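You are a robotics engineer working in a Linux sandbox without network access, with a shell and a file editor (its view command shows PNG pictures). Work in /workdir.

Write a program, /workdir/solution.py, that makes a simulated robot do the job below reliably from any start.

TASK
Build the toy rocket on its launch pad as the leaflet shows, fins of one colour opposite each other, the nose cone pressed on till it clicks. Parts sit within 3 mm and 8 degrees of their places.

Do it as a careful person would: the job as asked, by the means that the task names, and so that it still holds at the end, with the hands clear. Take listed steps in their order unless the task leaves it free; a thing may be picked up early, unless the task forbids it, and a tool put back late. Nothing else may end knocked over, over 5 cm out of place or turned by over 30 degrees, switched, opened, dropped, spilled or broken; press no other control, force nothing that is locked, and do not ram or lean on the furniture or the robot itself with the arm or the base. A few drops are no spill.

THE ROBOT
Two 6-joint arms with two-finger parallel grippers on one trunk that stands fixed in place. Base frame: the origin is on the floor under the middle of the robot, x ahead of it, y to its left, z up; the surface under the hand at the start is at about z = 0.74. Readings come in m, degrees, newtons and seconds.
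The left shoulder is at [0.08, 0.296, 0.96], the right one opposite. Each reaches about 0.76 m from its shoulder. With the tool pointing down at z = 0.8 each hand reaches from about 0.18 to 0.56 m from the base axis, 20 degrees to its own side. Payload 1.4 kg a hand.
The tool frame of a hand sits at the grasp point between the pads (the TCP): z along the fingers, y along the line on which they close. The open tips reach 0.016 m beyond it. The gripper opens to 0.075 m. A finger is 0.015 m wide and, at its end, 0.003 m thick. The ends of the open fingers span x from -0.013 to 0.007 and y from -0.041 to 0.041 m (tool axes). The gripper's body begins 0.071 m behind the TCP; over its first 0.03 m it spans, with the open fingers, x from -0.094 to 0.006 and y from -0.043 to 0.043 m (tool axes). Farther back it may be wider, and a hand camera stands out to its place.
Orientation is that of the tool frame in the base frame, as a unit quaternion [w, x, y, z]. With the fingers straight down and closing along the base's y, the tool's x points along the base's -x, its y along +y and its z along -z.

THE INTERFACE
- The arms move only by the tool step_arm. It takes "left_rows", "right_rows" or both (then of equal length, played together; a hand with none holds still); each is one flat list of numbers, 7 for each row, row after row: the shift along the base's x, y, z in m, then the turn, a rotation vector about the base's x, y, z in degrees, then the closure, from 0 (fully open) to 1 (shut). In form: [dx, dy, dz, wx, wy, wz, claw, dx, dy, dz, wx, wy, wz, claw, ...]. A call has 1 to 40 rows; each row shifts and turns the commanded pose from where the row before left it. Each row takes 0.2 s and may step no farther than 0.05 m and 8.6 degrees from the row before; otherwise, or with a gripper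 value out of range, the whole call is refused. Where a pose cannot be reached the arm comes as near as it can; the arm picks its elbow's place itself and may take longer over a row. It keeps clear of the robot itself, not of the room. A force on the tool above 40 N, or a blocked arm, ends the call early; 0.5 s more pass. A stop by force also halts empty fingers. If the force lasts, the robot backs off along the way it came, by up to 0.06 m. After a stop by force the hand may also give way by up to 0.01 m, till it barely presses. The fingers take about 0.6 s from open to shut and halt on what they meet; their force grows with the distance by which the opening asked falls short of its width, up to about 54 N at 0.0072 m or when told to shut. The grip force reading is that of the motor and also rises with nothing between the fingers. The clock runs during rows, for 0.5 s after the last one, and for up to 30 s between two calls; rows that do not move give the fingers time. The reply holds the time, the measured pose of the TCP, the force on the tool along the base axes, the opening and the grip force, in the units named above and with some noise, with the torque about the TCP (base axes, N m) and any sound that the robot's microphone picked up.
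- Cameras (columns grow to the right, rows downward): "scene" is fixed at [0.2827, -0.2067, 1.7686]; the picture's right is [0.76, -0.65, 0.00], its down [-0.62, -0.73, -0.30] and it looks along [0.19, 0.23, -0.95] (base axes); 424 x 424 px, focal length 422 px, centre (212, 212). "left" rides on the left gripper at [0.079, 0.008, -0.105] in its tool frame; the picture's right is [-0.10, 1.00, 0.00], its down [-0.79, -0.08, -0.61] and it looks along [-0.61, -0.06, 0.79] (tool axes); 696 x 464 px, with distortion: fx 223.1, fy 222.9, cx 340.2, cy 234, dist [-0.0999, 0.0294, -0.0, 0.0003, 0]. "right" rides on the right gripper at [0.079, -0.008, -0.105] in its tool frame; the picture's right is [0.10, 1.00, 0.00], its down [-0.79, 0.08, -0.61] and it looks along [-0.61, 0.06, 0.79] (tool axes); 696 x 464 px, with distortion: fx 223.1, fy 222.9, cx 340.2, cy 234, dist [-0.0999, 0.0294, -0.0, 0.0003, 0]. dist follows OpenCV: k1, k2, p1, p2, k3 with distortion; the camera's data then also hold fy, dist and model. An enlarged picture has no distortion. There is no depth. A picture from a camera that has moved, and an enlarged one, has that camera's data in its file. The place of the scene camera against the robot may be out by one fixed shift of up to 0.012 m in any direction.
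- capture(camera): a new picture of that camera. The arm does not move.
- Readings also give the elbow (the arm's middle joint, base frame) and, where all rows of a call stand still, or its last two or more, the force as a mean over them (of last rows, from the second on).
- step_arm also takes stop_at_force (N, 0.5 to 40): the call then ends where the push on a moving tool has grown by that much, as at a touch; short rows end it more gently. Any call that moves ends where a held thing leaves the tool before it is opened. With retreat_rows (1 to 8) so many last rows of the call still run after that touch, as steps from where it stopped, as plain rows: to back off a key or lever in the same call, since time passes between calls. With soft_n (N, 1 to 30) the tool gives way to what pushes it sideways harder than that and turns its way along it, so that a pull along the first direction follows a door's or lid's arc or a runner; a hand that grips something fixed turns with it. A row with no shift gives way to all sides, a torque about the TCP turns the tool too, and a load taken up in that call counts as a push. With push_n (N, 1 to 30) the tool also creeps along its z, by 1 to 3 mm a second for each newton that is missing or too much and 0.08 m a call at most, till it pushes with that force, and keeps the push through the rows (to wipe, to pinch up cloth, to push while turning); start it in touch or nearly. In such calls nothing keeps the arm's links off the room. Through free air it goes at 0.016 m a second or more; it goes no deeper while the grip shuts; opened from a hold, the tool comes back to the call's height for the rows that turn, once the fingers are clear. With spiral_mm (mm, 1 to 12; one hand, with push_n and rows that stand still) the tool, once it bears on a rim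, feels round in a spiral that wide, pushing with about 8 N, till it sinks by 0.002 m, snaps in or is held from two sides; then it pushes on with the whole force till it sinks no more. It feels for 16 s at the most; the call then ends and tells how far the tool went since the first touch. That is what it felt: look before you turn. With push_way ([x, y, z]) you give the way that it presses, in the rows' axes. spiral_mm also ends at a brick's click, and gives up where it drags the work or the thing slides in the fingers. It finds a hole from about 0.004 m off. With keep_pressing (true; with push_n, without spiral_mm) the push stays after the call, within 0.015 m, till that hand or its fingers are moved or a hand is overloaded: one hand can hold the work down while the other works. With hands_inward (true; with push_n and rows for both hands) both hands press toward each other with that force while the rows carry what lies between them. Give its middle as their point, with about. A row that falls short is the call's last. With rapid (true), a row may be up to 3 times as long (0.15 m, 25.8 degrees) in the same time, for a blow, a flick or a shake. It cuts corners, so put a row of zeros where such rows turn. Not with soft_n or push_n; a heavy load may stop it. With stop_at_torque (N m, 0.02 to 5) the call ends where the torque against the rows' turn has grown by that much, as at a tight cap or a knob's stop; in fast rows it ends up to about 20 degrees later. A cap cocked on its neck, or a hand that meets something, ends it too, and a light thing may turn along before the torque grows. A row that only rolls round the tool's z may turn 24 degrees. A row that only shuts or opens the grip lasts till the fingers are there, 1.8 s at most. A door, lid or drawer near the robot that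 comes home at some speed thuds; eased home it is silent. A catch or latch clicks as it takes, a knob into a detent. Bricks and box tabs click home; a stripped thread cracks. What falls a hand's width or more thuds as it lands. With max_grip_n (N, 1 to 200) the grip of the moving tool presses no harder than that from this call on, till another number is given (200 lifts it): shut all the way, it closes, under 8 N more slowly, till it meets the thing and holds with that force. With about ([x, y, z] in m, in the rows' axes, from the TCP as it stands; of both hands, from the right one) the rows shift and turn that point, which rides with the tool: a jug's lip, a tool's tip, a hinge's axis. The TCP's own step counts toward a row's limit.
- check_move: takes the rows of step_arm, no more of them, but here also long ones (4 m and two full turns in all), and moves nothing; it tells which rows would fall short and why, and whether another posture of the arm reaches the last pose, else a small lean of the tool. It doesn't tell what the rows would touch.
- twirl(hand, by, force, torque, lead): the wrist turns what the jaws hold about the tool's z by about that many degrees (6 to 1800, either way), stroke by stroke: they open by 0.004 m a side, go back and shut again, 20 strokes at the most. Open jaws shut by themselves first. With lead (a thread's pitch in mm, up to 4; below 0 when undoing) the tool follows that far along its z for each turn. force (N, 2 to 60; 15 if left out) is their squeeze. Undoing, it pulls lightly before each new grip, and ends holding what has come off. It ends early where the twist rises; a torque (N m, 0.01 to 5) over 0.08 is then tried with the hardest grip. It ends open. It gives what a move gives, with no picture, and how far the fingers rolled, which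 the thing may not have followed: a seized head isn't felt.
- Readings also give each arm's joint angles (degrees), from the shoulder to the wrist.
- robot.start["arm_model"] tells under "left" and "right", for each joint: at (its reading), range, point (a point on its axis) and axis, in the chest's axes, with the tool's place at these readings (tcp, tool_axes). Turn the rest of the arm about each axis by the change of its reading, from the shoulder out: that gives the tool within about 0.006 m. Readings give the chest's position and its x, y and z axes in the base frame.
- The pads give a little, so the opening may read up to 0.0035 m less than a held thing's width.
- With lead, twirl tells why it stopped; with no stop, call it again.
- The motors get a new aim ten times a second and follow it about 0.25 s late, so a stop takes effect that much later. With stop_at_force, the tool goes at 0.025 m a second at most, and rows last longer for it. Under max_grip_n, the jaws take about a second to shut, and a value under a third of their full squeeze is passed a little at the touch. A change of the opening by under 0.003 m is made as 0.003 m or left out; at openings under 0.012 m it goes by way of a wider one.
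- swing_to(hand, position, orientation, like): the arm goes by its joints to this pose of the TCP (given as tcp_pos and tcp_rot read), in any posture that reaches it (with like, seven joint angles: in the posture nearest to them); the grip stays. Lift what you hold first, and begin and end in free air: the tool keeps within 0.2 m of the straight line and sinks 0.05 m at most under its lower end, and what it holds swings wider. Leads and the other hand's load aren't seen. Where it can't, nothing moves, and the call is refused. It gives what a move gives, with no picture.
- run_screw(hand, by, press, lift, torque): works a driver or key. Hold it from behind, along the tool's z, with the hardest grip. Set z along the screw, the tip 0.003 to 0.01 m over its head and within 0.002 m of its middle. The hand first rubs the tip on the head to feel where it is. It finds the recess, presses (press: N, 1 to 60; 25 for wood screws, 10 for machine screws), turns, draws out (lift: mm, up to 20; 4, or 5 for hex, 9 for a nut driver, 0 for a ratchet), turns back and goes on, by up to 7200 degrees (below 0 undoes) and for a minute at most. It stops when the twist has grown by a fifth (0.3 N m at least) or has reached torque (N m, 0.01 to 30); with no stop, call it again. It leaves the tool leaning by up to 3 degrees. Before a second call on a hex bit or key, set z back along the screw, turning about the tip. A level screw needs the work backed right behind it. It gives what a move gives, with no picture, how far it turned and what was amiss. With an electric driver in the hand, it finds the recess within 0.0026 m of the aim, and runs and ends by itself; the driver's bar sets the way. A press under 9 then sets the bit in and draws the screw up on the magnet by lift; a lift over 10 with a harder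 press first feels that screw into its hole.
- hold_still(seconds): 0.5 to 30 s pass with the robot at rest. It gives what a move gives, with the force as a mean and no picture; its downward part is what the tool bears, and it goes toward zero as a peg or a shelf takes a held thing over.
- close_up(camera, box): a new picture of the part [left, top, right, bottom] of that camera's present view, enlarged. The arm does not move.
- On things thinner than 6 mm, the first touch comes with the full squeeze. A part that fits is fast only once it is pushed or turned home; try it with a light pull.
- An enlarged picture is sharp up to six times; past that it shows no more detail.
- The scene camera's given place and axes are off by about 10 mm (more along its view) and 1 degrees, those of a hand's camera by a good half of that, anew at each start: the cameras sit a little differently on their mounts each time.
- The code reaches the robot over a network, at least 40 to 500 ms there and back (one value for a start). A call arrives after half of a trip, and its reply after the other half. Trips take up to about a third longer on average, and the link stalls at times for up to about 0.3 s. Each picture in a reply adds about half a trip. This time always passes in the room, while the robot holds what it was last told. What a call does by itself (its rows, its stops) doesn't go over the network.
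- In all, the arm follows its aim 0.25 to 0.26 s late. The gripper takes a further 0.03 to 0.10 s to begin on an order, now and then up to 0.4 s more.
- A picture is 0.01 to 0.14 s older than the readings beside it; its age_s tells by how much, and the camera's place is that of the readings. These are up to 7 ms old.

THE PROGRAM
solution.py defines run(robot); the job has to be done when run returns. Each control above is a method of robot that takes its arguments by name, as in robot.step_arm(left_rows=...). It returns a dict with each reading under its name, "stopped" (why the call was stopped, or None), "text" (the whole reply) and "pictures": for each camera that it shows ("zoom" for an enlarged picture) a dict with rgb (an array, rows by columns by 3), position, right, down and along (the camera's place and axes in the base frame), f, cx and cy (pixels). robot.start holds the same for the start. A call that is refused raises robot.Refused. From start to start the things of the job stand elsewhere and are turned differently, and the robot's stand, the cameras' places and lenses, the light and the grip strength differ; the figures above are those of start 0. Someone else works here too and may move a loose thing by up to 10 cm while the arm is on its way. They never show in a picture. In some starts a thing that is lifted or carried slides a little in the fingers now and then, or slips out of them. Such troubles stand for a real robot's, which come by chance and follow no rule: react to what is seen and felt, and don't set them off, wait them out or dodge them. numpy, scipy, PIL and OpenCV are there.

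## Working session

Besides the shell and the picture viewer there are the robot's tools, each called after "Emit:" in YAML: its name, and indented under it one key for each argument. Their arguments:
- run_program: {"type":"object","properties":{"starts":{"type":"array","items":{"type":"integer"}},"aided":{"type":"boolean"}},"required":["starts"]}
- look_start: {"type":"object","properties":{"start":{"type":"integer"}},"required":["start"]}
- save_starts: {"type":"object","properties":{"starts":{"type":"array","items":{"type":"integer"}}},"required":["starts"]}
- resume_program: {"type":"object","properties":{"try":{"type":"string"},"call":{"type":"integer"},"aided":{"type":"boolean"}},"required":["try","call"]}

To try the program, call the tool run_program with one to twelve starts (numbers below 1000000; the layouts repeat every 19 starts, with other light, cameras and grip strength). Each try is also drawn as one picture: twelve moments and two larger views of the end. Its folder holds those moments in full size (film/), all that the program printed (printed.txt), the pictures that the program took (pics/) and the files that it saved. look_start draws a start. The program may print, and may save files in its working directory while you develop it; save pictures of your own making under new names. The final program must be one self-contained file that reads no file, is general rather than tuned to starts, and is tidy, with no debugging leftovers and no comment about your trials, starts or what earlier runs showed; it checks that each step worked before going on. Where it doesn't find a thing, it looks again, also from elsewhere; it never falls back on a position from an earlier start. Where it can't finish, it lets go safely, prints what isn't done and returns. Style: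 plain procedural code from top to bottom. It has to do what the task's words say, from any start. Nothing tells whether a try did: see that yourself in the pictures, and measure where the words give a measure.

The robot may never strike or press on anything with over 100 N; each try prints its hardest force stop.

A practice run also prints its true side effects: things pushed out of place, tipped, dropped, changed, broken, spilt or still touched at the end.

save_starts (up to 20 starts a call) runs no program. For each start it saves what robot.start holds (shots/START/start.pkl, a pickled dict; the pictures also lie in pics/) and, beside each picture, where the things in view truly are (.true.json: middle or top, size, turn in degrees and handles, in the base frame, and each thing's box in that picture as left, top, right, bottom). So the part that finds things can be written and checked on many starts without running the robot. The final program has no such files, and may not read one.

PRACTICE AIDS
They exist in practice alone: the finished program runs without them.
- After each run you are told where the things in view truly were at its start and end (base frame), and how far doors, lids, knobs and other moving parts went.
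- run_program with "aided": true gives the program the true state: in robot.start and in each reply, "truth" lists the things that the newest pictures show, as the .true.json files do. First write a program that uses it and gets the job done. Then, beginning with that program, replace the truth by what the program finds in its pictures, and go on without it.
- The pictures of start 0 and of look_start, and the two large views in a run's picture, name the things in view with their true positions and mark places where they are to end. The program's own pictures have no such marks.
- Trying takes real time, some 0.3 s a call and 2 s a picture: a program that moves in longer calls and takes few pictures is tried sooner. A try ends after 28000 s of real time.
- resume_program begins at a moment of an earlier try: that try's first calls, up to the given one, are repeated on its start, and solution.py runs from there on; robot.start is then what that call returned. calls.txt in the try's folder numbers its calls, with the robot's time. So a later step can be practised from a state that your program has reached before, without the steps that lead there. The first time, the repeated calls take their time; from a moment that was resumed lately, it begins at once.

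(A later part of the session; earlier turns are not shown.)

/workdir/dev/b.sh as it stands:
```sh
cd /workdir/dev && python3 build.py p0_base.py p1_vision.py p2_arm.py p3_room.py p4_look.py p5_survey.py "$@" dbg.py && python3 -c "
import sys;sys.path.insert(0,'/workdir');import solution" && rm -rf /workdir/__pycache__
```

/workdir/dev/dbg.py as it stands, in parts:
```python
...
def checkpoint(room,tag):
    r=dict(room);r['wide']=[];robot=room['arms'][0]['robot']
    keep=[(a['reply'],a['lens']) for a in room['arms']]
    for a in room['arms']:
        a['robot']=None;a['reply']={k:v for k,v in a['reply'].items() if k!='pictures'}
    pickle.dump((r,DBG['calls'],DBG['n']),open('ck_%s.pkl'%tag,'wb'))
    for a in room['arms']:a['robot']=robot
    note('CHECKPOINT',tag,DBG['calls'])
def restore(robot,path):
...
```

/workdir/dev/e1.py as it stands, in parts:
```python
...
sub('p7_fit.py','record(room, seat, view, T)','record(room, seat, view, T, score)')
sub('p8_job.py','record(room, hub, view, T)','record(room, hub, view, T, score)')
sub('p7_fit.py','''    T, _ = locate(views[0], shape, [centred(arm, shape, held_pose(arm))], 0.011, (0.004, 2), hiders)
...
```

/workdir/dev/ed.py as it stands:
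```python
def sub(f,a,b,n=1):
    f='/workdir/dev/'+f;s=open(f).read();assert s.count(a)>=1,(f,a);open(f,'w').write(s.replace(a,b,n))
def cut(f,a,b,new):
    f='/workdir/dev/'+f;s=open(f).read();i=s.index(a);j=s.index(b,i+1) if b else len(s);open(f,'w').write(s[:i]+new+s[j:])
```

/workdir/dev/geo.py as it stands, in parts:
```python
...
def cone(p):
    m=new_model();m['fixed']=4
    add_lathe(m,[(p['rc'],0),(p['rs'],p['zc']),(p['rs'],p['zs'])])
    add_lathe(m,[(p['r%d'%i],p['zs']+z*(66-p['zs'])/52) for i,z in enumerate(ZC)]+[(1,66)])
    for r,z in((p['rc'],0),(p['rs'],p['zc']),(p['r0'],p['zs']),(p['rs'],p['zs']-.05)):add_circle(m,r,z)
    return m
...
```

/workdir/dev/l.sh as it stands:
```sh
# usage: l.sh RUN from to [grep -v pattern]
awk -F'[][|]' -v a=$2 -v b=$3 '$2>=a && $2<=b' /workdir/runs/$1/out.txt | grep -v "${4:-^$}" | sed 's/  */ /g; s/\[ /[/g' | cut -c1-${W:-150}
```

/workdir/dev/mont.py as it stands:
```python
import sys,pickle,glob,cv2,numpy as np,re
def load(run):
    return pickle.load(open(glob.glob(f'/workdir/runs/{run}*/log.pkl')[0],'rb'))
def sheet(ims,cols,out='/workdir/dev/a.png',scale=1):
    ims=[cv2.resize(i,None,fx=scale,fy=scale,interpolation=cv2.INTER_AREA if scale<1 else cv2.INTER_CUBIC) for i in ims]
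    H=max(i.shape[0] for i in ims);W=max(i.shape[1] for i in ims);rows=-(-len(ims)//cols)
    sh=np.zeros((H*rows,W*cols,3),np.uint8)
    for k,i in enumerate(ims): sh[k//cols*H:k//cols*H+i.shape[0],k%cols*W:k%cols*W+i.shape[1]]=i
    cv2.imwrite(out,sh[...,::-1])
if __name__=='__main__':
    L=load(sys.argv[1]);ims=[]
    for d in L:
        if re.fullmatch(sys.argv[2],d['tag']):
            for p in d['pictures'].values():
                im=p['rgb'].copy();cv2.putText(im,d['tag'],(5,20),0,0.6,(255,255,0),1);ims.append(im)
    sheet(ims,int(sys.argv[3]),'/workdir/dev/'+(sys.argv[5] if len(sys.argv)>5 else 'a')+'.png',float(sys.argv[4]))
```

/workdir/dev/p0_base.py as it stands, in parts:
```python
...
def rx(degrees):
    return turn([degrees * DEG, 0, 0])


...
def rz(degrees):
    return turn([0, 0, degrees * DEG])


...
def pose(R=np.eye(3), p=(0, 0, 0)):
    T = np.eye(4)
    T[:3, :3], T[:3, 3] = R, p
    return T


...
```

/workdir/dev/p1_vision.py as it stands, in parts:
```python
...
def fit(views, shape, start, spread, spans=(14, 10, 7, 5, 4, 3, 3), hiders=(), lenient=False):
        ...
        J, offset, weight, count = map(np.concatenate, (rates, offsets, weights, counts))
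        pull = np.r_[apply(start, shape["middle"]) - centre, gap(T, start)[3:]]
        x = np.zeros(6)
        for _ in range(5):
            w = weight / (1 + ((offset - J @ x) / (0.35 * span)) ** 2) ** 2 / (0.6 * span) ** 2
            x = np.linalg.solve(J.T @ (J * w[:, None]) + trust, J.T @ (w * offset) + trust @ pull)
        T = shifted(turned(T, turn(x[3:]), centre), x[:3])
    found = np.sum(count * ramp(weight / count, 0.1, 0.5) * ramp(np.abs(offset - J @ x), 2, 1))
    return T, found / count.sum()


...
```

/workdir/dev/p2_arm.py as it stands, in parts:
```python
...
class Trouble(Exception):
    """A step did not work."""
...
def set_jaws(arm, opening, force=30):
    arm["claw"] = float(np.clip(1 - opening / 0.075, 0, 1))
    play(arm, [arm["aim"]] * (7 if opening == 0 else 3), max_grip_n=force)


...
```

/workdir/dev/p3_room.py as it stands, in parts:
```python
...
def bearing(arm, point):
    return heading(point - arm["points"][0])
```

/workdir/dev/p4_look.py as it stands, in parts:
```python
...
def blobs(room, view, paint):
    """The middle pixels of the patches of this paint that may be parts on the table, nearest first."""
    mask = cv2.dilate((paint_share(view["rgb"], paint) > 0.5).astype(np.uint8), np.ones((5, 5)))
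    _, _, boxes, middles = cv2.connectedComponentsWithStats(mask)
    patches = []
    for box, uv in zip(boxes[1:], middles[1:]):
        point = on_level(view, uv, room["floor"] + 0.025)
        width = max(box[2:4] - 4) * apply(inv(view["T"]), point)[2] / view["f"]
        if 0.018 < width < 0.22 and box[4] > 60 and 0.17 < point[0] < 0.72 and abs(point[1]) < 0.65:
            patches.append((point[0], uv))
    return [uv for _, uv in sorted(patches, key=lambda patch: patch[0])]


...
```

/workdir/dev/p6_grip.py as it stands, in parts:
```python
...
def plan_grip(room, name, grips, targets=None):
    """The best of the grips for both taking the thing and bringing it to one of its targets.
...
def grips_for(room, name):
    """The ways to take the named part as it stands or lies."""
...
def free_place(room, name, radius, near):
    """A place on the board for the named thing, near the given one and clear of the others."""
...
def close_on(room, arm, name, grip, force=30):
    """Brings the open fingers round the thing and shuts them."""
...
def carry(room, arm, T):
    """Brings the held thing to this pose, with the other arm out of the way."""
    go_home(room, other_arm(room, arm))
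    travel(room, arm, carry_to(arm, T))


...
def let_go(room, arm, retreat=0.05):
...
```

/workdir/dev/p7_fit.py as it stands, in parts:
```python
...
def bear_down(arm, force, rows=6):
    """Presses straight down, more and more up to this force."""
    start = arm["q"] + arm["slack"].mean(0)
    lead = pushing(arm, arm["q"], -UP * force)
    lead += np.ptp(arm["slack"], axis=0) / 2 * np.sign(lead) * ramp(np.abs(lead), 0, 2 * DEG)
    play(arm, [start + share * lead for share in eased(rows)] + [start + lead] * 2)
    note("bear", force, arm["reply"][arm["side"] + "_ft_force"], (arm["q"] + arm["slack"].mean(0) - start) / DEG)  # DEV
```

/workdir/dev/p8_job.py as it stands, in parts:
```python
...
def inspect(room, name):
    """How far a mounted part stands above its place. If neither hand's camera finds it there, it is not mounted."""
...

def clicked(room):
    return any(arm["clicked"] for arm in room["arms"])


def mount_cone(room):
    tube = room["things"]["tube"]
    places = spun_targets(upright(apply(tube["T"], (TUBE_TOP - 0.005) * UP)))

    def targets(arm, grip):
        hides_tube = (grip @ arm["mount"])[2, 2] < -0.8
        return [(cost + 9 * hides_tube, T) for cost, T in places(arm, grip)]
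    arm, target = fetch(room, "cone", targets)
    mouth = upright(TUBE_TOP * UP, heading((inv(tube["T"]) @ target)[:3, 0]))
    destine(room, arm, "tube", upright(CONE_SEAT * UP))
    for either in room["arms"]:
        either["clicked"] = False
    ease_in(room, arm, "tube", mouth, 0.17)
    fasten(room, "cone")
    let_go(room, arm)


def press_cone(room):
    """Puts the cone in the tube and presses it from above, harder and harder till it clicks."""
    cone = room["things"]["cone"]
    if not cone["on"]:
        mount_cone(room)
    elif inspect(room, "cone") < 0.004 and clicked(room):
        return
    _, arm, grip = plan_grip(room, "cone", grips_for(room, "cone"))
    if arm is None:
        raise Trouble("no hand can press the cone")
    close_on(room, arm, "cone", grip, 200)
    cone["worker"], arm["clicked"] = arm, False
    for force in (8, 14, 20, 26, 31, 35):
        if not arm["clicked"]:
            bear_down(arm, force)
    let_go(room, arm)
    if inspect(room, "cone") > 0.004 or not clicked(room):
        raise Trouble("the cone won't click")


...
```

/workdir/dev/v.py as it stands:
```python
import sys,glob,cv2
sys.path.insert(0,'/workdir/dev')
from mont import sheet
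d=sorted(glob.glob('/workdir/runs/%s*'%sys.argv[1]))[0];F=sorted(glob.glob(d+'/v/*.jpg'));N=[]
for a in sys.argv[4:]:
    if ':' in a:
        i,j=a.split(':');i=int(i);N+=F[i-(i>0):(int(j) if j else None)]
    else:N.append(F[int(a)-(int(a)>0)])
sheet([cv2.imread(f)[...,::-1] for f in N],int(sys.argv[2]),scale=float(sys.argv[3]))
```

```bash
cd /workdir/dev; cat > /tmp/e.py <<'E'
from ed import *
cut('p8_job.py','def clicked','def mount_cone','''def clicked(room):
    return any(arm["clicked"] for arm in room["arms"])


def forget_clicks(room):
    for arm in room["arms"]:
        arm["clicked"] = False


''')
sub('p8_job.py','''    for either in room["arms"]:
        either["clicked"] = False
''','''    forget_clicks(room)
''')
cut('p8_job.py','''    elif inspect(room, "cone") < 0.004 and''','''    if inspect(room, "cone") > 0.004 or''','''    elif inspect(room, "cone") > 0.004:
        forget_clicks(room)
    if not clicked(room):
        _, arm, grip = plan_grip(room, "cone", grips_for(room, "cone"))
        if arm is None:
            raise Trouble("no hand can press the cone")
        close_on(room, arm, "cone", grip, 200)
        for force in (8, 14, 20, 26, 31, 35):
            if not arm["clicked"]:
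                bear_down(arm, force)
        let_go(room, arm)
        cone["worker"] = arm
''')
sub('dbg.py',"for a in room['arms']:a['robot']=robot\n    return room","for a in room['arms']:a['robot']=robot;a.setdefault('clicked',False)\n    return room")
E
PYTHONPATH=. python3 /tmp/e.py; sh b.sh p6_grip.py p7_fit.py p8_job.py; grep -n "search cone.*\[0.716" /workdir/runs/02*/out.txt; grep -n "far" /workdir/runs/02[0-3]*/out.txt | awk '{print $1,$5}' | sed 's/.*runs.//; s/.out.txt:[0-9]*:[^ ]*//' | sort -u | tr '\n' ';'; grep "cone\|tube" truths.txt | head -50
```

```text
021_start1 0.5941387;021_start1 0.625;021_start13 0.62;021_start15 0.47553927;021_start15 0.757;021_start16 0.50755084;021_start3 0.5828777;021_start3 None;021_start9 0.5;021_start9 0.551;021_start9 None;023_start10 0.51913285;023_start10 0.858;023_start10 200};023_start10 20};023_start10 30};023_start10 None;023_start11 0.51150167;023_start12 0.647;023_start13 0.5127494;023_start13 0.595;023_start13 0.618;023_start14 0.592;023_start18 0.519838;023_start18 0.554;023_start18 0.556;023_start4 0.5;023_start4 0.515;023_start4 0.547;023_start4 200};023_start4 30};023_start4 None;023_start4 stopped;023_start5 0.64689934;023_start7 0.52853054;023_start8 0.50190175;023_start8 0.737;023_start8 200};023_start8 30};023_start8 None;023_start8 stopped;     rocket body tube [0.505, 0.363, 0.796] [0.043, 0.043, 0.095] -22.0 0 [0.749, 0.844]
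     nose cone [0.331, 0.306, 0.769] [0.043, 0.043, 0.066] -128.0 103 [0.74, 0.797]
     rocket body tube [0.435, 0.268, 0.796] [0.043, 0.043, 0.095] 91.0 0 [0.749, 0.844]
     nose cone [0.463, 0.199, 0.769] [0.043, 0.043, 0.066] -78.0 103 [0.74, 0.797]
     rocket body tube [0.393, 0.152, 0.796] [0.043, 0.043, 0.095] 149.0 0 [0.749, 0.844]
     nose cone [0.494, 0.232, 0.769] [0.043, 0.043, 0.066] -176.0 103 [0.74, 0.797]
     rocket body tube [0.531, 0.229, 0.796] [0.043, 0.043, 0.095] -167.0 0 [0.749, 0.844]
     nose cone [0.326, 0.287, 0.769] [0.043, 0.043, 0.066] 157.0 103 [0.735, 0.803]
     rocket body tube [0.378, 0.359, 0.796] [0.043, 0.043, 0.095] -31.0 0 [0.749, 0.844]
     nose cone [0.477, 0.164, 0.769] [0.043, 0.043, 0.066] -20.0 103 [0.74, 0.797]
     rocket body tube [0.594, 0.284, 0.796] [0.043, 0.043, 0.095] -5.0 0 [0.749, 0.844]
     nose cone [0.422, 0.299, 0.769] [0.043, 0.043, 0.066] -84.0 103 [0.74, 0.797]
     rocket body tube [0.349, 0.261, 0.796] [0.043, 0.043, 0.095] 58.0 0 [0.749, 0.844]
     nose cone [0.44, 0.273, 0.769] [0.043, 0.043, 0.066] -105.0 103 [0.74, 0.797]
     rocket body tube [0.468, 0.147, 0.796] [0.043, 0.043, 0.095] 137.0 0 [0.749, 0.844]
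     nose cone [0.275, 0.216, 0.769] [0.043, 0.043, 0.066] 68.0 103 [0.74, 0.797]
     rocket body tube [0.364, 0.492, 0.761] [0.043, 0.043, 0.095] -4.0 90 [0.734, 0.787]
     nose cone [0.283, -0.03, 0.769] [0.043, 0.043, 0.066] 21.0 103 [0.74, 0.797]
     rocket body tube [0.413, 0.491, 0.761] [0.043, 0.043, 0.095] -3.0 90 [0.73, 0.791]
     nose cone [0.382, 0.233, 0.769] [0.043, 0.043, 0.066] -55.0 103 [0.74, 0.797]
     rocket body tube [0.405, 0.327, 0.796] [0.043, 0.043, 0.095] 119.0 0 [0.749, 0.844]
     nose cone [0.251, 0.277, 0.769] [0.043, 0.043, 0.066] -9.0 103 [0.74, 0.797]
     rocket body tube [0.346, 0.18, 0.796] [0.043, 0.043, 0.095] 166.0 0 [0.749, 0.844]
     nose cone [0.454, 0.177, 0.769] [0.043, 0.043, 0.066] 137.0 103 [0.74, 0.797]
     rocket body tube [0.361, 0.272, 0.796] [0.043, 0.043, 0.095] 116.0 0 [0.749, 0.844]
     nose cone [0.538, 0.31, 0.769] [0.043, 0.043, 0.066] 72.0 103 [0.74, 0.797]
     rocket body tube [0.471, 0.209, 0.796] [0.043, 0.043, 0.095] -56.0 0 [0.749, 0.844]
     nose cone [0.581, 0.039, 0.76] [0.043, 0.043, 0.066] -139.0 103 [0.723, 0.796]
     rocket body tube [0.443, 0.211, 0.796] [0.043, 0.043, 0.095] -151.0 0 [0.749, 0.844]
     nose cone [0.314, 0.119, 0.769] [0.043, 0.043, 0.066] 25.0 103 [0.74, 0.797]
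     rocket body tube [0.27, 0.263, 0.796] [0.043, 0.043, 0.095] -142.0 0 [0.749, 0.844]
     nose cone [0.376, 0.252, 0.769] [0.043, 0.043, 0.066] -149.0 103 [0.74, 0.797]
     rocket body tube [0.314, 0.267, 0.796] [0.043, 0.043, 0.095] 6.0 0 [0.749, 0.844]
     nose cone [0.414, 0.211, 0.769] [0.043, 0.043, 0.066] 61.0 103 [0.74, 0.797]
     rocket body tube [0.496, 0.257, 0.796] [0.043, 0.043, 0.095] -40.0 0 [0.749, 0.844]
     nose cone [0.387, 0.238, 0.769] [0.043, 0.043, 0.066] -67.0 103 [0.735, 0.803]
     rocket body tube [0.378, 0.209, 0.796] [0.043, 0.043, 0.095] -160.0 0 [0.749, 0.844]
     nose cone [0.318, 0.298, 0.769] [0.043, 0.043, 0.066] -94.0 103 [0.739, 0.799]
```

```bash
cd /workdir/runs; grep -n "search cone" 02*/out.txt | grep "0.716" | cut -c1-200; grep -n "search " 02*/out.txt | sed 's/\[ */[/g; s/ *\]/]/g' | awk '{n=NF; s=$(n-5); x=substr($(n-4),2); if (s+0>0.55 && s+0<=1 && x+0>0.6) print}' | cut -c1-170; grep -h "far" 02[0-3]*/out.txt | grep floor | awk '{print $5}' | sort -n | uniq | tr '\n' ' '
```

```text
021_start15/out.txt:38:[36|31] search cone left [ 0.696 -0.147  0.776] 1 [ 0.716 -0.2    0.788] 104 0.76
021_start15/out.txt:38:[36|31] search cone left [0.696 -0.147  0.776] 1 [0.716 -0.2    0.788] 104 0.76
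023_start10/out.txt:15:[14|11] search cone left [0.707 -0.183  0.774] 0.742 [0.778 -0.236  0.725] 104 0.697
023_start10/out.txt:25:[24|20] search cone left [0.687 -0.212  0.774] 0.561 [0.788 -0.322  0.711] 99.7 0.686
023_start10/out.txt:101:[92|54] search cone left [0.673 -0.197  0.771] 0.67 [0.807 -0.343  0.681] 91.6 0.659
023_start10/out.txt:106:[97|58] search cone left [0.668 -0.186  0.771] 0.728 [0.75  -0.315  0.692] 97.5 0.668
023_start8/out.txt:18:[17|13] search cone left [0.663 0.053 0.774] 0.778 [0.703 0.031 0.748] 114 0.713
023_start8/out.txt:30:[28|23] search cone left [0.649 0.053 0.776] 0.734 [0.669 0.043 0.757] 121 0.718
023_start8/out.txt:75:[63|45] search cone left [0.651 0.058 0.772] 0.752 [0.682 0.049 0.75] 124 0.708
0.47553927 0.5 0.50190175 0.50755084 0.51150167 0.5127494 0.515 0.51913285 0.519838 0.52853054 0.547 0.551 0.554 0.556 0.5828777 0.592 0.5941387 0.595 0.618 0.62 0.625 0.64689934 0.647 0.737 0.757 0.858 
```

```bash
cd /workdir/dev; cat > /tmp/e.py <<'E'
from ed import *
sub('p1_vision.py','return T, found / count.sum()','return T, found / max(count.sum(), 40)')
sub('p4_look.py','0.17 < point[0] < 0.72','0.17 < point[0] < room["far"] + 0.1')
E
PYTHONPATH=. python3 /tmp/e.py
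cat > x_drop.py <<'E'
_thread=thread
DROPS=[(0.36,0.2,0.80),(0.33,-0.19,0.80)]
def thread(room,arm,base,*a):
    if DROPS and 'second' not in arm['holds']:
        name=arm['holds']
        if not room.get('dropped '+name):
            room['dropped '+name]=1
            p=DROPS.pop(0)
            site=free_place(room,name,0.04,p[:2])
            carry(room,arm,pose(rz(bearing(arm,site)+180)@rx(25),site+[0,0,0.03]))
            set_jaws(arm,0.03);set_jaws(arm,0)
            raise Trouble('test drop')
    return _thread(room,arm,base,*a)
E
grep CHECKPOINT /workdir/runs/023_start7/out.txt | tr '\n' ' '; sed -i "s/^RESUME=.*/RESUME=('023_start7',4)/" dbg.py; sh b.sh p6_grip.py p7_fit.py p8_job.py x_drop.py
```

```text
[55|45] CHECKPOINT 1 55 [55|45] CHECKPOINT 2 55 [92|55] CHECKPOINT 3 92 [94|56] CHECKPOINT 4 94 [127|66] CHECKPOINT 5 127 [182|79] CHECKPOINT 6 182 [233|92] CHECKPOINT 7 233 [295|105] CHECKPOINT 8 295 [349|121] CHECKPOINT 9 349 [403|133] CHECKPOINT 10 403 
```

Emit:
resume_program:
  try: "023_start7"
  call: 94
  aided: true

```text
start 7: the program ran to its end; ended at 213 s after 0 calls; force stops 0; side effects: none; picture: runs/024_start7/film.png
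truly, at the start (base frame, m): launch pad middle [0.399, 0.008, 0.791], turned -145.0 degrees; fin hub middle [0.274, -0.096, 0.782], turned -24.0 degrees; yellow rocket fin middle [0.359, -0.201, 0.775], turned -178.0 degrees; blue rocket fin middle [0.36, -0.237, 0.775], turned -178.0 degrees; yellow rocket fin middle [0.362, -0.273, 0.775], turned -178.0 degrees; blue rocket fin middle [0.363, -0.309, 0.775], turned -178.0 degrees; rocket body tube middle [0.468, 0.147, 0.796], turned 137.0 degrees; nose cone middle [0.275, 0.216, 0.769], turned 68.0 degrees; fin holder middle [0.359, -0.255, 0.756], turned -88.0 degrees; green project board middle [0.343, -0.066, 0.744], turned -88.0 degrees
truly, at the end (base frame, m): launch pad middle [0.399, 0.008, 0.791], turned -145.0 degrees; fin hub middle [0.399, 0.008, 0.796], turned -48.0 degrees; yellow rocket fin middle [0.359, -0.201, 0.775], turned -178.0 degrees; blue rocket fin middle [0.36, -0.237, 0.775], turned -178.0 degrees; yellow rocket fin middle [0.362, -0.273, 0.775], turned -178.0 degrees; blue rocket fin middle [0.363, -0.309, 0.775], turned -178.0 degrees; rocket body tube middle [0.468, 0.147, 0.796], turned 137.0 degrees; nose cone middle [0.275, 0.216, 0.769], turned 68.0 degrees; fin holder middle [0.359, -0.255, 0.756], turned -88.0 degrees; green project board middle [0.343, -0.066, 0.744], turned -88.0 degrees
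ent call last):
  File "solution.py", line 2166, in run
    try:_run(Spy(robot))
        ~~~~^^^^^^^^^^^^
  File "solution.py", line 2073, in run
    room = new_room(robot)
  File "solution.py", line 1116, in new_room
    return dict(arms=[new_arm(robot, "left"), new_arm(robot, "right")], things=things, floor=BOARD, far=0.62,
                      ~~~~~~~^^^^^^^^^^^^^^^
  File "solution.py", line 492, in new_arm
    told_mount = inv(read_pose(start, side)) @ camera_pose(start["pictures"][side])
                                                           ~~~~~~~~~~~~~~~~~^^^^^^
KeyError: 'left'
```

```bash
cd /workdir/dev; echo "if RESUME: new_room=lambda robot:None" >> dbg.py; sh b.sh p6_grip.py p7_fit.py p8_job.py x_drop.py
```

```text
(no output)
```

Emit:
resume_program:
  try: "023_start7"
  call: 94
  aided: true

```text
start 7: the program ran to its end; ended at 1860 s after 764 calls; force stops 1, the hardest at 40 N; side effects: none; picture: runs/025_start7/film.png
truly, at the start (base frame, m): launch pad middle [0.399, 0.008, 0.791], turned -145.0 degrees; fin hub middle [0.274, -0.096, 0.782], turned -24.0 degrees; yellow rocket fin middle [0.359, -0.201, 0.775], turned -178.0 degrees; blue rocket fin middle [0.36, -0.237, 0.775], turned -178.0 degrees; yellow rocket fin middle [0.362, -0.273, 0.775], turned -178.0 degrees; blue rocket fin middle [0.363, -0.309, 0.775], turned -178.0 degrees; rocket body tube middle [0.468, 0.147, 0.796], turned 137.0 degrees; nose cone middle [0.275, 0.216, 0.769], turned 68.0 degrees; fin holder middle [0.359, -0.255, 0.756], turned -88.0 degrees; green project board middle [0.343, -0.066, 0.744], turned -88.0 degrees
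truly, at the end (base frame, m): launch pad middle [0.402, 0.01, 0.791], turned -145.0 degrees; fin hub middle [0.402, 0.01, 0.796], turned 42.0 degrees; yellow rocket fin middle [0.376, 0.038, 0.789], turned 132.0 degrees; blue rocket fin middle [0.43, 0.035, 0.789], turned 42.0 degrees; yellow rocket fin middle [0.427, -0.019, 0.789], turned -48.0 degrees; blue rocket fin middle [0.374, -0.016, 0.789], turned -138.0 degrees; rocket body tube middle [0.545, 0.123, 0.762], turned 92.0 degrees; nose cone middle [0.27, 0.218, 0.769], turned 115.0 degrees; fin holder middle [0.361, -0.242, 0.756], turned -84.0 degrees; green project board middle [0.343, -0.065, 0.744], turned -88.0 degrees
Trouble: test drop
Trouble: the fingers have missed the second yellow fin
Trouble: the fingers have missed the second yellow fin
Trouble: the left arm was stopped in row 4 (left hand): the force on the tool passed its limit at 40 N (the readings are from after the stop); the commanded pose is now the measured one
Trouble: the fingers have missed the second yellow fin
Trouble: the fingers have missed the second yellow fin
Trouble: the right arm was stopped in row 8 (right hand): the held thing left the tool; the commanded pose is now the measured one
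Trouble: a place is out of the right arm's reach
Trouble: the fingers have missed the second blue fin
Trouble: the tube is not where it was
Trouble: the tube is not where it was
Trouble: the tube is not where it was
Trouble: the tube is not where it was
Trouble: the tube is not where it was
Trouble: the tube is not where it was
Trouble: the tube is not where it was
Not done: the body tube, the nose cone
```

```bash
cd /workdir/dev; grep -n "TROUBLE\|CHECKP" /workdir/runs/025_start7/out.txt | cut -c1-90; W=140 sh l.sh 025_start7 108 260 "travel\|>>\|slack\|floor\| err \|search\|look from" | head -90
```

```text
12:[112|3] TROUBLE test drop
84:[173|23] CHECKPOINT 5 173
101:[208|28] TROUBLE the fingers have missed the second yellow fin
151:[251|41] TROUBLE the fingers have missed the second yellow fin
199:[289|55] TROUBLE the left arm was stopped in row 4 (left hand): the force on the tool 
275:[329|67] TROUBLE the fingers have missed the second yellow fin
355:[373|79] TROUBLE the fingers have missed the second yellow fin
566:[506|119] CHECKPOINT 6 506
614:[541|124] TROUBLE the right arm was stopped in row 8 (right hand): the held thing left
674:[570|136] TROUBLE a place is out of the right arm's reach
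763:[616|153] CHECKPOINT 7 616
814:[654|158] TROUBLE the fingers have missed the second blue fin
919:[712|175] CHECKPOINT 8 712
936:[723|177] TROUBLE the tube is not where it was
982:[745|185] TROUBLE the tube is not where it was
1029:[767|193] TROUBLE the tube is not where it was
1076:[790|201] TROUBLE the tube is not where it was
1123:[813|209] TROUBLE the tube is not where it was
1170:[836|217] TROUBLE the tube is not where it was
1215:[857|225] TROUBLE the tube is not where it was
[109|3] sight first yellow fin right [0.919] [1.8 0.2 1. -0.6 -0.6 0.6]
[109|3] free place first yellow fin [0.001 0.36 0.2 ]
[112|3] TROUBLE test drop
[124|8] first yellow fin not found
[126|9] sight holder right [0.711] [-1.6 2.9 1.5 0.8 -0.7 0.5]
[126|9] fin first blue fin [0.021 0.021 0.024 0.024]
[126|9] fin first blue fin [0.039 0.039 0.827 0.827]
[126|9] fin first yellow fin [0.97 0.97 0.055]
[126|9] fin second blue fin [0.073 0.741]
[128|10] sight holder right [0.746] [0.911 -0.745 -1.1 -0.41 0.443 -0.344]
[128|10] fin second yellow fin [0.005]
[135|13] sight hub right [0.948] [0.7 -1.4 -0.2 0.6 -0.3 0.3]
[135|13] quarters [574.5 549.5 549.5 549.5] {} [[0, 0, 0], [176, 59, 0], [199, 19, 0], [174, 61, 0]]
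[135|13] plan first yellow fin 9.28 right [0.419 0.019 -0.908] [26.5 0. 32. ]
[138|14] sight holder right [0.782] [0.188 0.238 0.574 0.092 0.195 0.014]
[138|14] proud first yellow fin 0.867 [-0.046 0.403 -0.251 0.393 0.177 0.454]
[141|15] sight holder right [0.807] [0.432 0.108 0.297 -0.03 0.48 0.157]
[141|15] proud first yellow fin 0.898 [0.086 0.356 -0.406 0.378 0.377 0.301]
[144|15] at grip first yellow fin [-0.761 0.029 -0.098]
[146|15] width 3.3 of 4 32.7
[148|16] sight first yellow fin right [0.87] [0.203 0.076 -0.29 -0.689 0.735 0.507]
[152|17] sight hub left [0.818] [-1.1 -1.8 1.3 -0.8 0.1 -0.8]
[153|18] sight hub right [0.899] [0.8 2.1 -0.9 1. -0.2 0.7]
[153|18] part 0.703 [-0.572 -0.816 0.715 1.061 -0.717 -0.373] [-7.8 -0.2 39.4]
[153|18] first seen [9. -0.6 20.5 -0.3 -2.9 -0.2]
[159|19] sight hub left [0.835] [-0.5 -1.6 0.9 -1. 0.1 -0.6]
[160|20] sight hub right [0.905] [-0. 1.6 -0.7 1.1 -0. 0.6]
[160|20] part 0.807 [0.084 0.148 0.136 0.037 -0.053 0.066] [-8. -0.1 39.3]
[160|20] hover [0.3 0.5 0.9 0.2 -4.1 0.2] lands 0.635
[161|20] trim 1 left -0.193
[162|20] felt [0. 0.836 0. -0.567 0. 0.101] [-1.1, -0.6, 1.1]
[164|21] sight hub left [0.835] [0.407 -0.761 0.82 -0.877 -0.116 -1.05 ]
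[165|22] sight hub right [0.931] [0.2 1.4 -0.7 1. 0.1 0.6]
[165|22] part 0.783 [-0.098 -0.005 -0.01 -0.075 0.034 0.172] [-8. -0. 39.3]
[165|22] DOWN first yellow fin 0 [0.4 0.2 -4.5 0. -4.6 0.2] [1.0, 1.4, -0.7]
[166|22] slide 0.015 [0. 0.2 -1.3 -0. -0.1 0. ] [1.9, 2.1, -0.3]
[167|22] slide 0.027 [-0.28 0.58 0.3 0.01 0.4 -0.18] [0.8, -0.3, 1.1]
[168|22] slide 0.038 [-1.2 -0. 3.3 0. 0.5 -0. ] [-0.3, 0.2, 1.1]
[169|22] slide 0.0482 [-1.3 -0. 8.9 0. 0.6 -0. ] [-3.1, -2.3, 8.0]
[173|23] sight hub left [0.903] [-0.1 -1. 0.7 -1.2 0. -0.3]
[173|23] proud first yellow fin 0.748 [0.039 -0.506 0.051 -0.385 -0.196 -0.327]
[173|23] CHECKPOINT 5 173
[173|23] turn hub 2.39 right -179
[177|24] sight hub right [0.869] [0.1 -0. 0.8 1.6 0.6 0.4]
[179|25] sight hub right [0.83] [0.777 -0.005 -0.56 0.366 0.158 -0.101]
[185|25] at grip hub [-0.866 0.068 -0.722]
[187|25] width 28.3 of 28.8 16
[192|26] sight hub right [0.904] [0.9 -1.9 1.2 0.6 -0.7 1.1]
[192|26] quarters [650.5 212.5 265.6 400.6] {2: 'yellow'} [[185, 50, 0], [0, 0, 0], [5, 230, 0], [211, 22, 0]]
[192|26] plan second yellow fin 26.4 left [0.153 -0.082 -0.985] [21.6 -11. 8.1]
[196|27] sight second yellow fin left [0.84] [-1.9 0.7 7.1 0.3 0.3 0.1]
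[198|28] sight second yellow fin left [0.826] [0.138 0.184 1.167 0.198 0.043 0.031]
[204|28] at grip second yellow fin [-15. 2.6 -7.1]
[206|28] width 0.9 of 44 0.7
[208|28] TROUBLE the fingers have missed the second yellow fin
[222|34] moved [30.5 -26. 12.5] [-5.6 88.9 -0.4]
[225|35] sight holder right [0.764] [0.2 2.5 2.7 1.2 -0.7 1.1]
[225|35] fin second yellow fin [0.041 0.032 0.032]
[225|35] fin first blue fin [0.04 0.893 0.893]
[225|35] fin second yellow fin [0.021 0.014]
[225|35] fin second blue fin [0.076 0.64 ]
[227|36] sight holder right [0.669] [2.3 -3.1 -4.1 -2.4 -1.1 -1.2]
[227|36] fin second yellow fin [0.014]
[227|36] fin second yellow fin [0.022]
[234|39] sight hub right [0.93] [1.8 -1.6 0.8 0.5 -0.6 1.1]
[234|39] quarters [586.9 444.3 374.6 437. ] {2: 'yellow'} [[206, 18, 0], [180, 55, 0], [0, 0, 0], [176, 59, 0]]
[234|39] plan second yellow fin 0 left [-0. -0. -1.] [21.9 -11. 8.1]
[238|40] sight second yellow fin left [0.835] [-2.5 1. 5.7 -0.2 -1.6 0.1]
[241|41] sight second yellow fin left [0.846] [0.985 -0.02 1.087 0.723 0.119 0.207]
[247|41] at grip second yellow fin [7.1 -3.9 -5.9]
[249|41] width 0 of 3.2 2.9
[251|41] TROUBLE the fingers have missed the second yellow fin
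```

View /workdir/runs/025_start7/film.png

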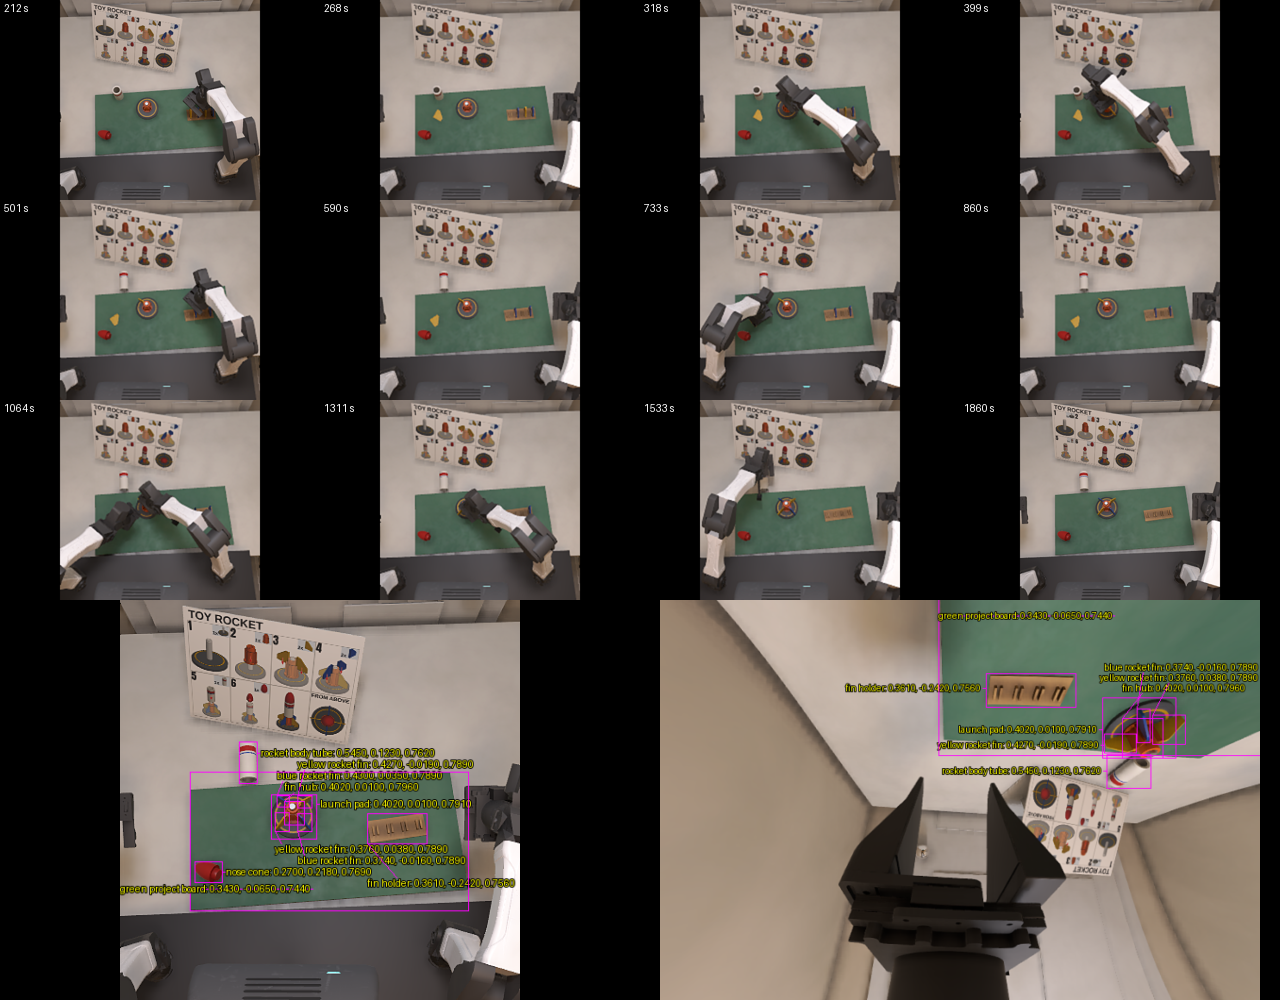

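```bash
cd /workdir/dev; W=140 sh l.sh 025_start7 252 480 "travel\|>>\|slack\|floor\| err \|search\|look from\| fin second\| fin first\|sight h\|quarters" | head -60; W=150 sh l.sh 025_start7 712 746 ">>\|slack\|floor\| err \|search [hp]\|look from\| fin second\| fin first\|sight h\|quarters" | head -40
```

```text
[277|53] plan second yellow fin 0.489 left [0. -0. -1.] [21.9 -11. 8.2]
[281|54] sight second yellow fin left [0.861] [-2.9 0.7 5.9 0.8 -0.7 0.2]
[288|55] sight second yellow fin left [0.855] [-2.1 0.8 1.5 0.3 0.1 0.1]
[289|55] TROUBLE the left arm was stopped in row 4 (left hand): the force on the tool passed its limit at 40 N (the readings are from after 
[313|65] plan second yellow fin 1.76 left [0. -0. -1.] [21.9 -11. 8.2]
[317|66] sight second yellow fin left [0.834] [-3.2 0.9 5.5 0.9 -0.8 0.3]
[319|67] sight second yellow fin left [0.85] [-0.116 0.098 0.738 0.088 -0.116 0.151]
[325|67] at grip second yellow fin [1.5 -0.7 -6.8]
[327|67] width 0 of 3.2 2.7
[329|67] TROUBLE the fingers have missed the second yellow fin
[352|77] plan second yellow fin 1.19 left [0. 0. -1.] [21.9 -11. 8.2]
[356|78] sight second yellow fin left [0.833] [-2.5 0.9 5.7 0.8 -0.8 0.2]
[363|79] sight second yellow fin left [0.853] [-0.615 0.809 0.931 0.131 -0.047 0.295]
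[369|79] at grip second yellow fin [0.5 -0.1 -5.7]
[371|79] width 0 of 3.2 41.8
[373|79] TROUBLE the fingers have missed the second yellow fin
[396|89] plan second yellow fin 2.28 left [-0.096 0.145 -0.985] [21.9 -11. 8.2]
[400|90] sight second yellow fin left [0.843] [-3.3 1.9 6.1 0.6 -1. 0.2]
[404|91] sight second yellow fin left [0.84] [0.165 -0.108 0.94 0.298 0.006 0.084]
[410|91] at grip second yellow fin [-3.5 2.5 -2.2]
[412|91] width 42.8 of 44 26.4
[414|92] sight second yellow fin left [0.749] [-0.7 0.1 -1.2 0.6 -1.1 0. ]
[414|92] hand over 0
[416|93] sight second yellow fin left [0.826] [0.3 -0.7 0.7 1.7 -0.9 1.1]
[419|94] sight second yellow fin right [0.925] [-3.4 1.3 0.3 1.8 1.2 1.1]
[422|95] sight second yellow fin right [0.889] [3.3 -2.5 1. -0. -0.5 -0.3]
[426|95] at grip second yellow fin [-0.485 0.68 -0.204]
[428|95] width 3.4 of 4 28.3
[432|96] sight second yellow fin right [0.83] [1.6 1.8 -0.6 -0.1 -1.2 -0.9]
[437|98] part 0.776 [-3.7 -2.9 0.7 -0.6 0.7 -0.4] [-0.2 -0.4 39.6]
[437|98] first seen [15. 0.4 16.9 -0.1 -3.9 0.2]
[444|100] part 0.839 [-0.176 -0.052 -0.014 0.387 -0.336 0.126] [-0.1 -0.3 39.5]
[444|100] hover [0.3 1.4 2.3 0. -3.4 0.2] lands 1.11
[446|100] trim 2 left -0.0948
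[447|100] felt [-0.003 0.516 0. -0.624 0. -0.043] [-2.8, -2.2, 6.5]
[450|102] part 0.795 [-0.359 0.227 0.068 0.055 -0.033 0.621] [-0. 0.1 39.4]
[450|102] DOWN second yellow fin 0 [-0.9 2.6 0.5 -1. -3.2 -0.8] [-1.0, -0.2, 3.3]
[455|104] part 0.797 [0.101 0.119 -0.039 0.018 -0.034 0.023] [-0.1 0.1 39.5]
[455|104] hover [0.7 3.8 1.9 0.1 -4.1 -0. ] lands 1.37
[462|106] part 0.805 [-0.144 -0.092 0.009 0.122 -0.045 0.02 ] [-0. 0.2 39.4]
[462|106] hover [-1.2 3.2 4.7 -0.1 -3.2 -0.3] lands 0.379
[467|108] part 0.792 [0.398 -0.246 -0.007 -0.275 0.172 -0.665] [-0.1 -0.3 39.5]
[467|108] hover [-0. 0.8 2.9 0.1 -4.6 -0.7] lands 0.982
[468|108] trim 1 left 0.134
[469|108] felt [0. 0.564 -0.023 -0.311 0. 0.104] [-2.6, -1.3, 5.0]
[472|110] part 0.824 [-0.079 -0.08 0.101 0.028 -0.114 0.045] [-0.1 -0.3 39.3]
[472|110] DOWN second yellow fin 0 [-0.6 -0.2 0.1 -0.5 -4.4 -1.8] [-0.4, -0.2, 2.0]
[480|112] part 0.827 [-0.218 0.346 -0.162 0.292 -0.133 0.508] [-0.1 0.1 39.5]
[480|112] hover [5. 1.9 -0. -0.2 -4.8 0.3] lands 4.99
[712|175] proud second blue fin 0.728 [0.232 -0.444 0.112 -0.458 -0.149 -0.256]
[712|175] CHECKPOINT 8 712
[712|175] plan tube inf
[712|175] free place tube [0. 0.37 0.23]
[712|175] plan tube 14.7 left [0.573 0.034 -0.819] [-3.2 -0.6 65.7]
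[712|175] travel right [0.29 -0.36 1.02] routes [20.1] 14.6
[714|175] travel left [0.538 0.138 0.818] routes [36.1] 20
[716|176] sight tube left [0.747] [2.9 -0.5 4.3 0. -0.2 0.1]
[723|177] sight tube left [0.35] [-2.5 -3.3 10.2 -0.1 1.4 0.3]
[723|177] TROUBLE the tube is not where it was
[728|177] travel left [0.29 0.36 1.02] routes [53.] 20
[729|177] travel left [0.27 0.17 1.03] routes [83.8] 20
[734|181] search tube left [0.26 0.225 0.772] 0.281 [0.251 0.222 0.766] 6 0.764
[734|181] search cone left [0.26 0.225 0.772] 0.988 [0.248 0.197 0.782] 103 0.755
[735|182] search tube left [0.573 0.144 0.772] 0.885 [0.491 0.134 0.759] 90.1 0.737
[735|182] travel left [0.29 0.36 1.02] routes [85.] 20
[736|182] travel right [0.357 -0.012 0.928] routes [63.2] 20
[738|183] plan tube inf
[738|183] free place tube [0. 0.37 0.23]
[738|183] plan tube 14.7 left [0.573 0.033 -0.819] [-3.2 -0.6 65.7]
[738|183] travel right [0.29 -0.36 1.02] routes [66.] 20
[740|183] travel left [0.539 0.137 0.819] routes [36.1] 20
[742|184] sight tube left [0.756] [1.8 -1.7 1.3 0. -0.3 -0.1]
[745|185] sight tube left [0.271] [-5.2 -2.7 11.8 -0. 0.4 0. ]
[745|185] TROUBLE the tube is not where it was
```

```bash
cd /workdir/dev; python3 v.py 025_start7 3 0.6 27 28 41 176 177 185; W=140 sh l.sh 025_start7 507 660 "travel\|>>\|slack\|floor\| err \|search\|look from\| fin second\| fin first\|sight h\|quarters\|part\|hover\|felt\|trim\|slide" | head -50
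```

```text
[519|121] at grip hub [-3.1 -2.3 -3.4]
[521|121] width 27.6 of 28.8 16
[526|122] plan first blue fin 8.63 right [0.584 0.028 -0.811] [24.5 0. 32. ]
[529|123] proud first blue fin 0.848 [0.044 0.089 -0.222 0.08 0.16 0.015]
[534|124] proud first blue fin 0.835 [0.096 0.301 -0.199 0.374 0.24 0.135]
[538|124] at grip first blue fin [0.328 -0.917 0.068]
[540|124] width 3.4 of 4 27.8
[541|124] TROUBLE the right arm was stopped in row 8 (right hand): the held thing left the tool; the commanded pose is now the measured one
[555|131] first blue fin not found
[559|133] plan first blue fin 8.4 right [0.563 0.075 -0.823] [24.5 0. 32. ]
[562|134] proud first blue fin 0.85 [0.312 0.076 0.081 -0.12 -0.054 0.06 ]
[565|135] proud first blue fin 0.843 [0.136 0.052 -0.192 -0.094 0.142 0.044]
[566|135] at grip first blue fin [-0.428 -0.296 0.181]
[568|135] width 3.4 of 4 29.1
[570|136] sight first blue fin right [0.721] [7.4 4.2 -3.1 -0. 0.1 4. ]
[570|136] free place first blue fin [0.105 0.32 -0.09 ]
[570|136] TROUBLE a place is out of the right arm's reach
[574|137] sight first blue fin right [0.705] [-1.1 3. -0.2 -0.1 0. 4. ]
[591|146] first seen [14.5 2.6 17.9 0.3 -2.8 -3.1]
[608|152] DOWN first blue fin 0 [0.5 0.3 -6.3 -0.2 -5. -0. ] [0.1, 1.1, 0.6]
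[616|153] proud first blue fin 0.793 [1.082 0.337 0.41 0.174 -0.82 0.177]
[616|153] CHECKPOINT 7 616
[616|153] turn hub 2.55 right -179
[633|155] at grip hub [0.276 -1.175 -1.004]
[635|155] width 28.3 of 28.8 16.4
[640|156] plan second blue fin 8.91 right [0.574 0.077 -0.815] [24.5 0. 32. ]
[643|157] proud second blue fin 0.946 [-0.116 -0.019 -0.438 -0.004 0.183 -0.08 ]
[647|158] proud second blue fin 0.72 [0.1 0. 1.7 -0.1 -0.2 0.2]
[650|158] at grip second blue fin [-0.205 0.533 -0.222]
[652|158] width 6.9 of 4 40.5
[654|158] TROUBLE the fingers have missed the second blue fin
```

View /workdir/dev/a.png

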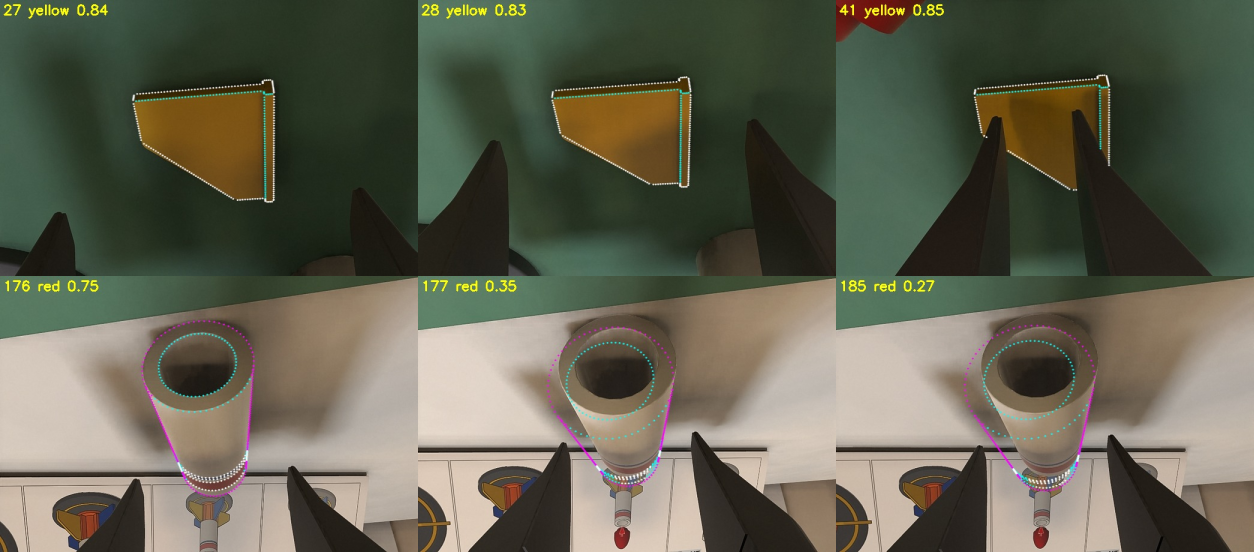

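```bash
cd /workdir/dev; grep "slack" /workdir/runs/025_start7/out.txt | sed 's/ \[.*slack//; s/  */ /g' | awk 'NR%1==0' | head -22 | cut -c1-110; for s in 4 18; do grep -B3 "missed the hub" /workdir/runs/023_start$s/out.txt | grep "at grip\|width" | cut -c1-80; done; grep -h "at grip" /workdir/runs/025_start7/out.txt | cut -c1-70
```

```text
[124|8] left [-0.505 -0.823 -1.163 -1.122 -0.774 -0.748 0.478 0.928 0.946 0.749 0.735 0.671]
[124|8] right [-0.3 -1.2 -1.1 -0.9 -0.4 -0.4 0.6 1. 1. 1. 0.8 0.6]
[223|34] left [-0.5 -0.1 -1.1 -0.1 -4.8 -0.8 0.4 4.3 1.8 3.4 -0. 0.6]
[223|34] right [-0.2 -1.4 -0.6 -0.7 -0.6 -0.5 0.7 1. 0.9 0.6 0.8 0.6]
[266|48] left [-0.8 -0.4 -0.7 -5.2 -3.6 -0.9 0.3 5. 2.1 1.1 0.5 0.5]
[266|48] right [-0.2 -1.3 -0.8 -0.7 -0.4 -0.4 0.8 1. 0.9 0.8 0.7 0.7]
[302|60] left [-0.364 -0.946 -1.072 -0.952 -0.624 -0.57 0.48 0.936 0.955 0.927 0.735 0.637]
[302|60] right [-0.4 -1.2 -0.7 -0.8 -0.5 -0.5 0.8 0.8 1. 1. 0.7 0.8]
[341|72] left [-0.8 -0.1 -1.3 -5.2 -1.2 -1.1 0.3 4.5 1.2 0.2 0.6 0.5]
[341|72] right [-0.7 -1.6 -0.4 -0.6 -0.8 -0.6 1. 0.6 1.5 1.2 0.4 0.8]
[385|84] left [-0.7 -0.5 -1.5 -7.3 -1.3 -1.4 0.5 5.5 1.7 0.4 0.6 0.6]
[385|84] right [-0.7 -1.8 -0.1 -0.6 -0.9 -0.8 1. 0.5 1.5 1.3 0.3 0.9]
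[555|131] left [-0.3 -0.7 -1.6 -4.6 -0.9 -0.6 0.5 4.7 1.9 1.2 0.9 0.6]
[555|131] right [-0.399 -0.914 -1.149 -1. -0.561 -0.492 0.45 1.05 1. 0.999 0.65 0.6 ]
[582|142] left [-0.2 -0.7 -1.6 -4.2 -1. -0.7 0.6 4.2 1.4 1.1 0.7 0.6]
[582|142] right [-0.562 -0.807 -1.173 -0.879 -0.566 -0.493 0.463 0.94 0.773 0.971 0.545 0.548]
[666|163] left [-0.2 -0.8 -1.7 -3.3 -1. -0.7 0.7 3.3 1. 1.2 0.6 0.5]
[666|163] right [-0.4 -1.2 -1.4 -0.7 -0.7 -0.4 0.6 1.1 0.6 0.8 0.5 0.8]
[736|182] left [-0.2 -1.4 -1.6 -2. -1. -0.9 0.7 1.4 0.6 1.3 0.6 0.5]
[736|182] right [-0.319 -0.81 -1.193 -0.949 -0.543 -0.448 0.62 1.089 0.615 0.959 0.507 0.616]
[758|190] left [-0.2 -1.3 -1.5 -1.2 -1. -0.9 0.6 1.1 0.6 1.1 0.5 0.4]
[758|190] right [-0.459 -0.857 -1.05 -1.095 -0.608 -0.443 0.563 1.059 0.719 0.933 0.441 0.524]
[241|96] at grip hub [2.  1.6 4.5]
[243|96] width 43.2 of 28.8 16.8
[410|141] at grip hub [1.1 0.9 2.7]
[412|141] width 43.4 of 28.8 16.5
[334|110] at grip hub [2.9 1.4 4.2]
[336|110] width 53.6 of 28.8 16.9
[371|119] at grip hub [ 1.6 -0.8  3. ]
[373|119] width 43.6 of 28.8 17.1
[105|2] at grip first yellow fin [-1.5  0.6 -0.9]
[144|15] at grip first yellow fin [-0.761  0.029 -0.098]
[185|25] at grip hub [-0.866  0.068 -0.722]
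[204|28] at grip second yellow fin [-15.    2.6  -7.1]
[247|41] at grip second yellow fin [ 7.1 -3.9 -5.9]
[325|67] at grip second yellow fin [ 1.5 -0.7 -6.8]
[369|79] at grip second yellow fin [ 0.5 -0.1 -5.7]
[410|91] at grip second yellow fin [-3.5  2.5 -2.2]
[426|95] at grip second yellow fin [-0.485  0.68  -0.204]
[519|121] at grip hub [-3.1 -2.3 -3.4]
[538|124] at grip first blue fin [ 0.328 -0.917  0.068]
[566|135] at grip first blue fin [-0.428 -0.296  0.181]
[633|155] at grip hub [ 0.276 -1.175 -1.004]
[650|158] at grip second blue fin [-0.205  0.533 -0.222]
[683|167] at grip second blue fin [ 0.315 -0.562  0.29 ]
```

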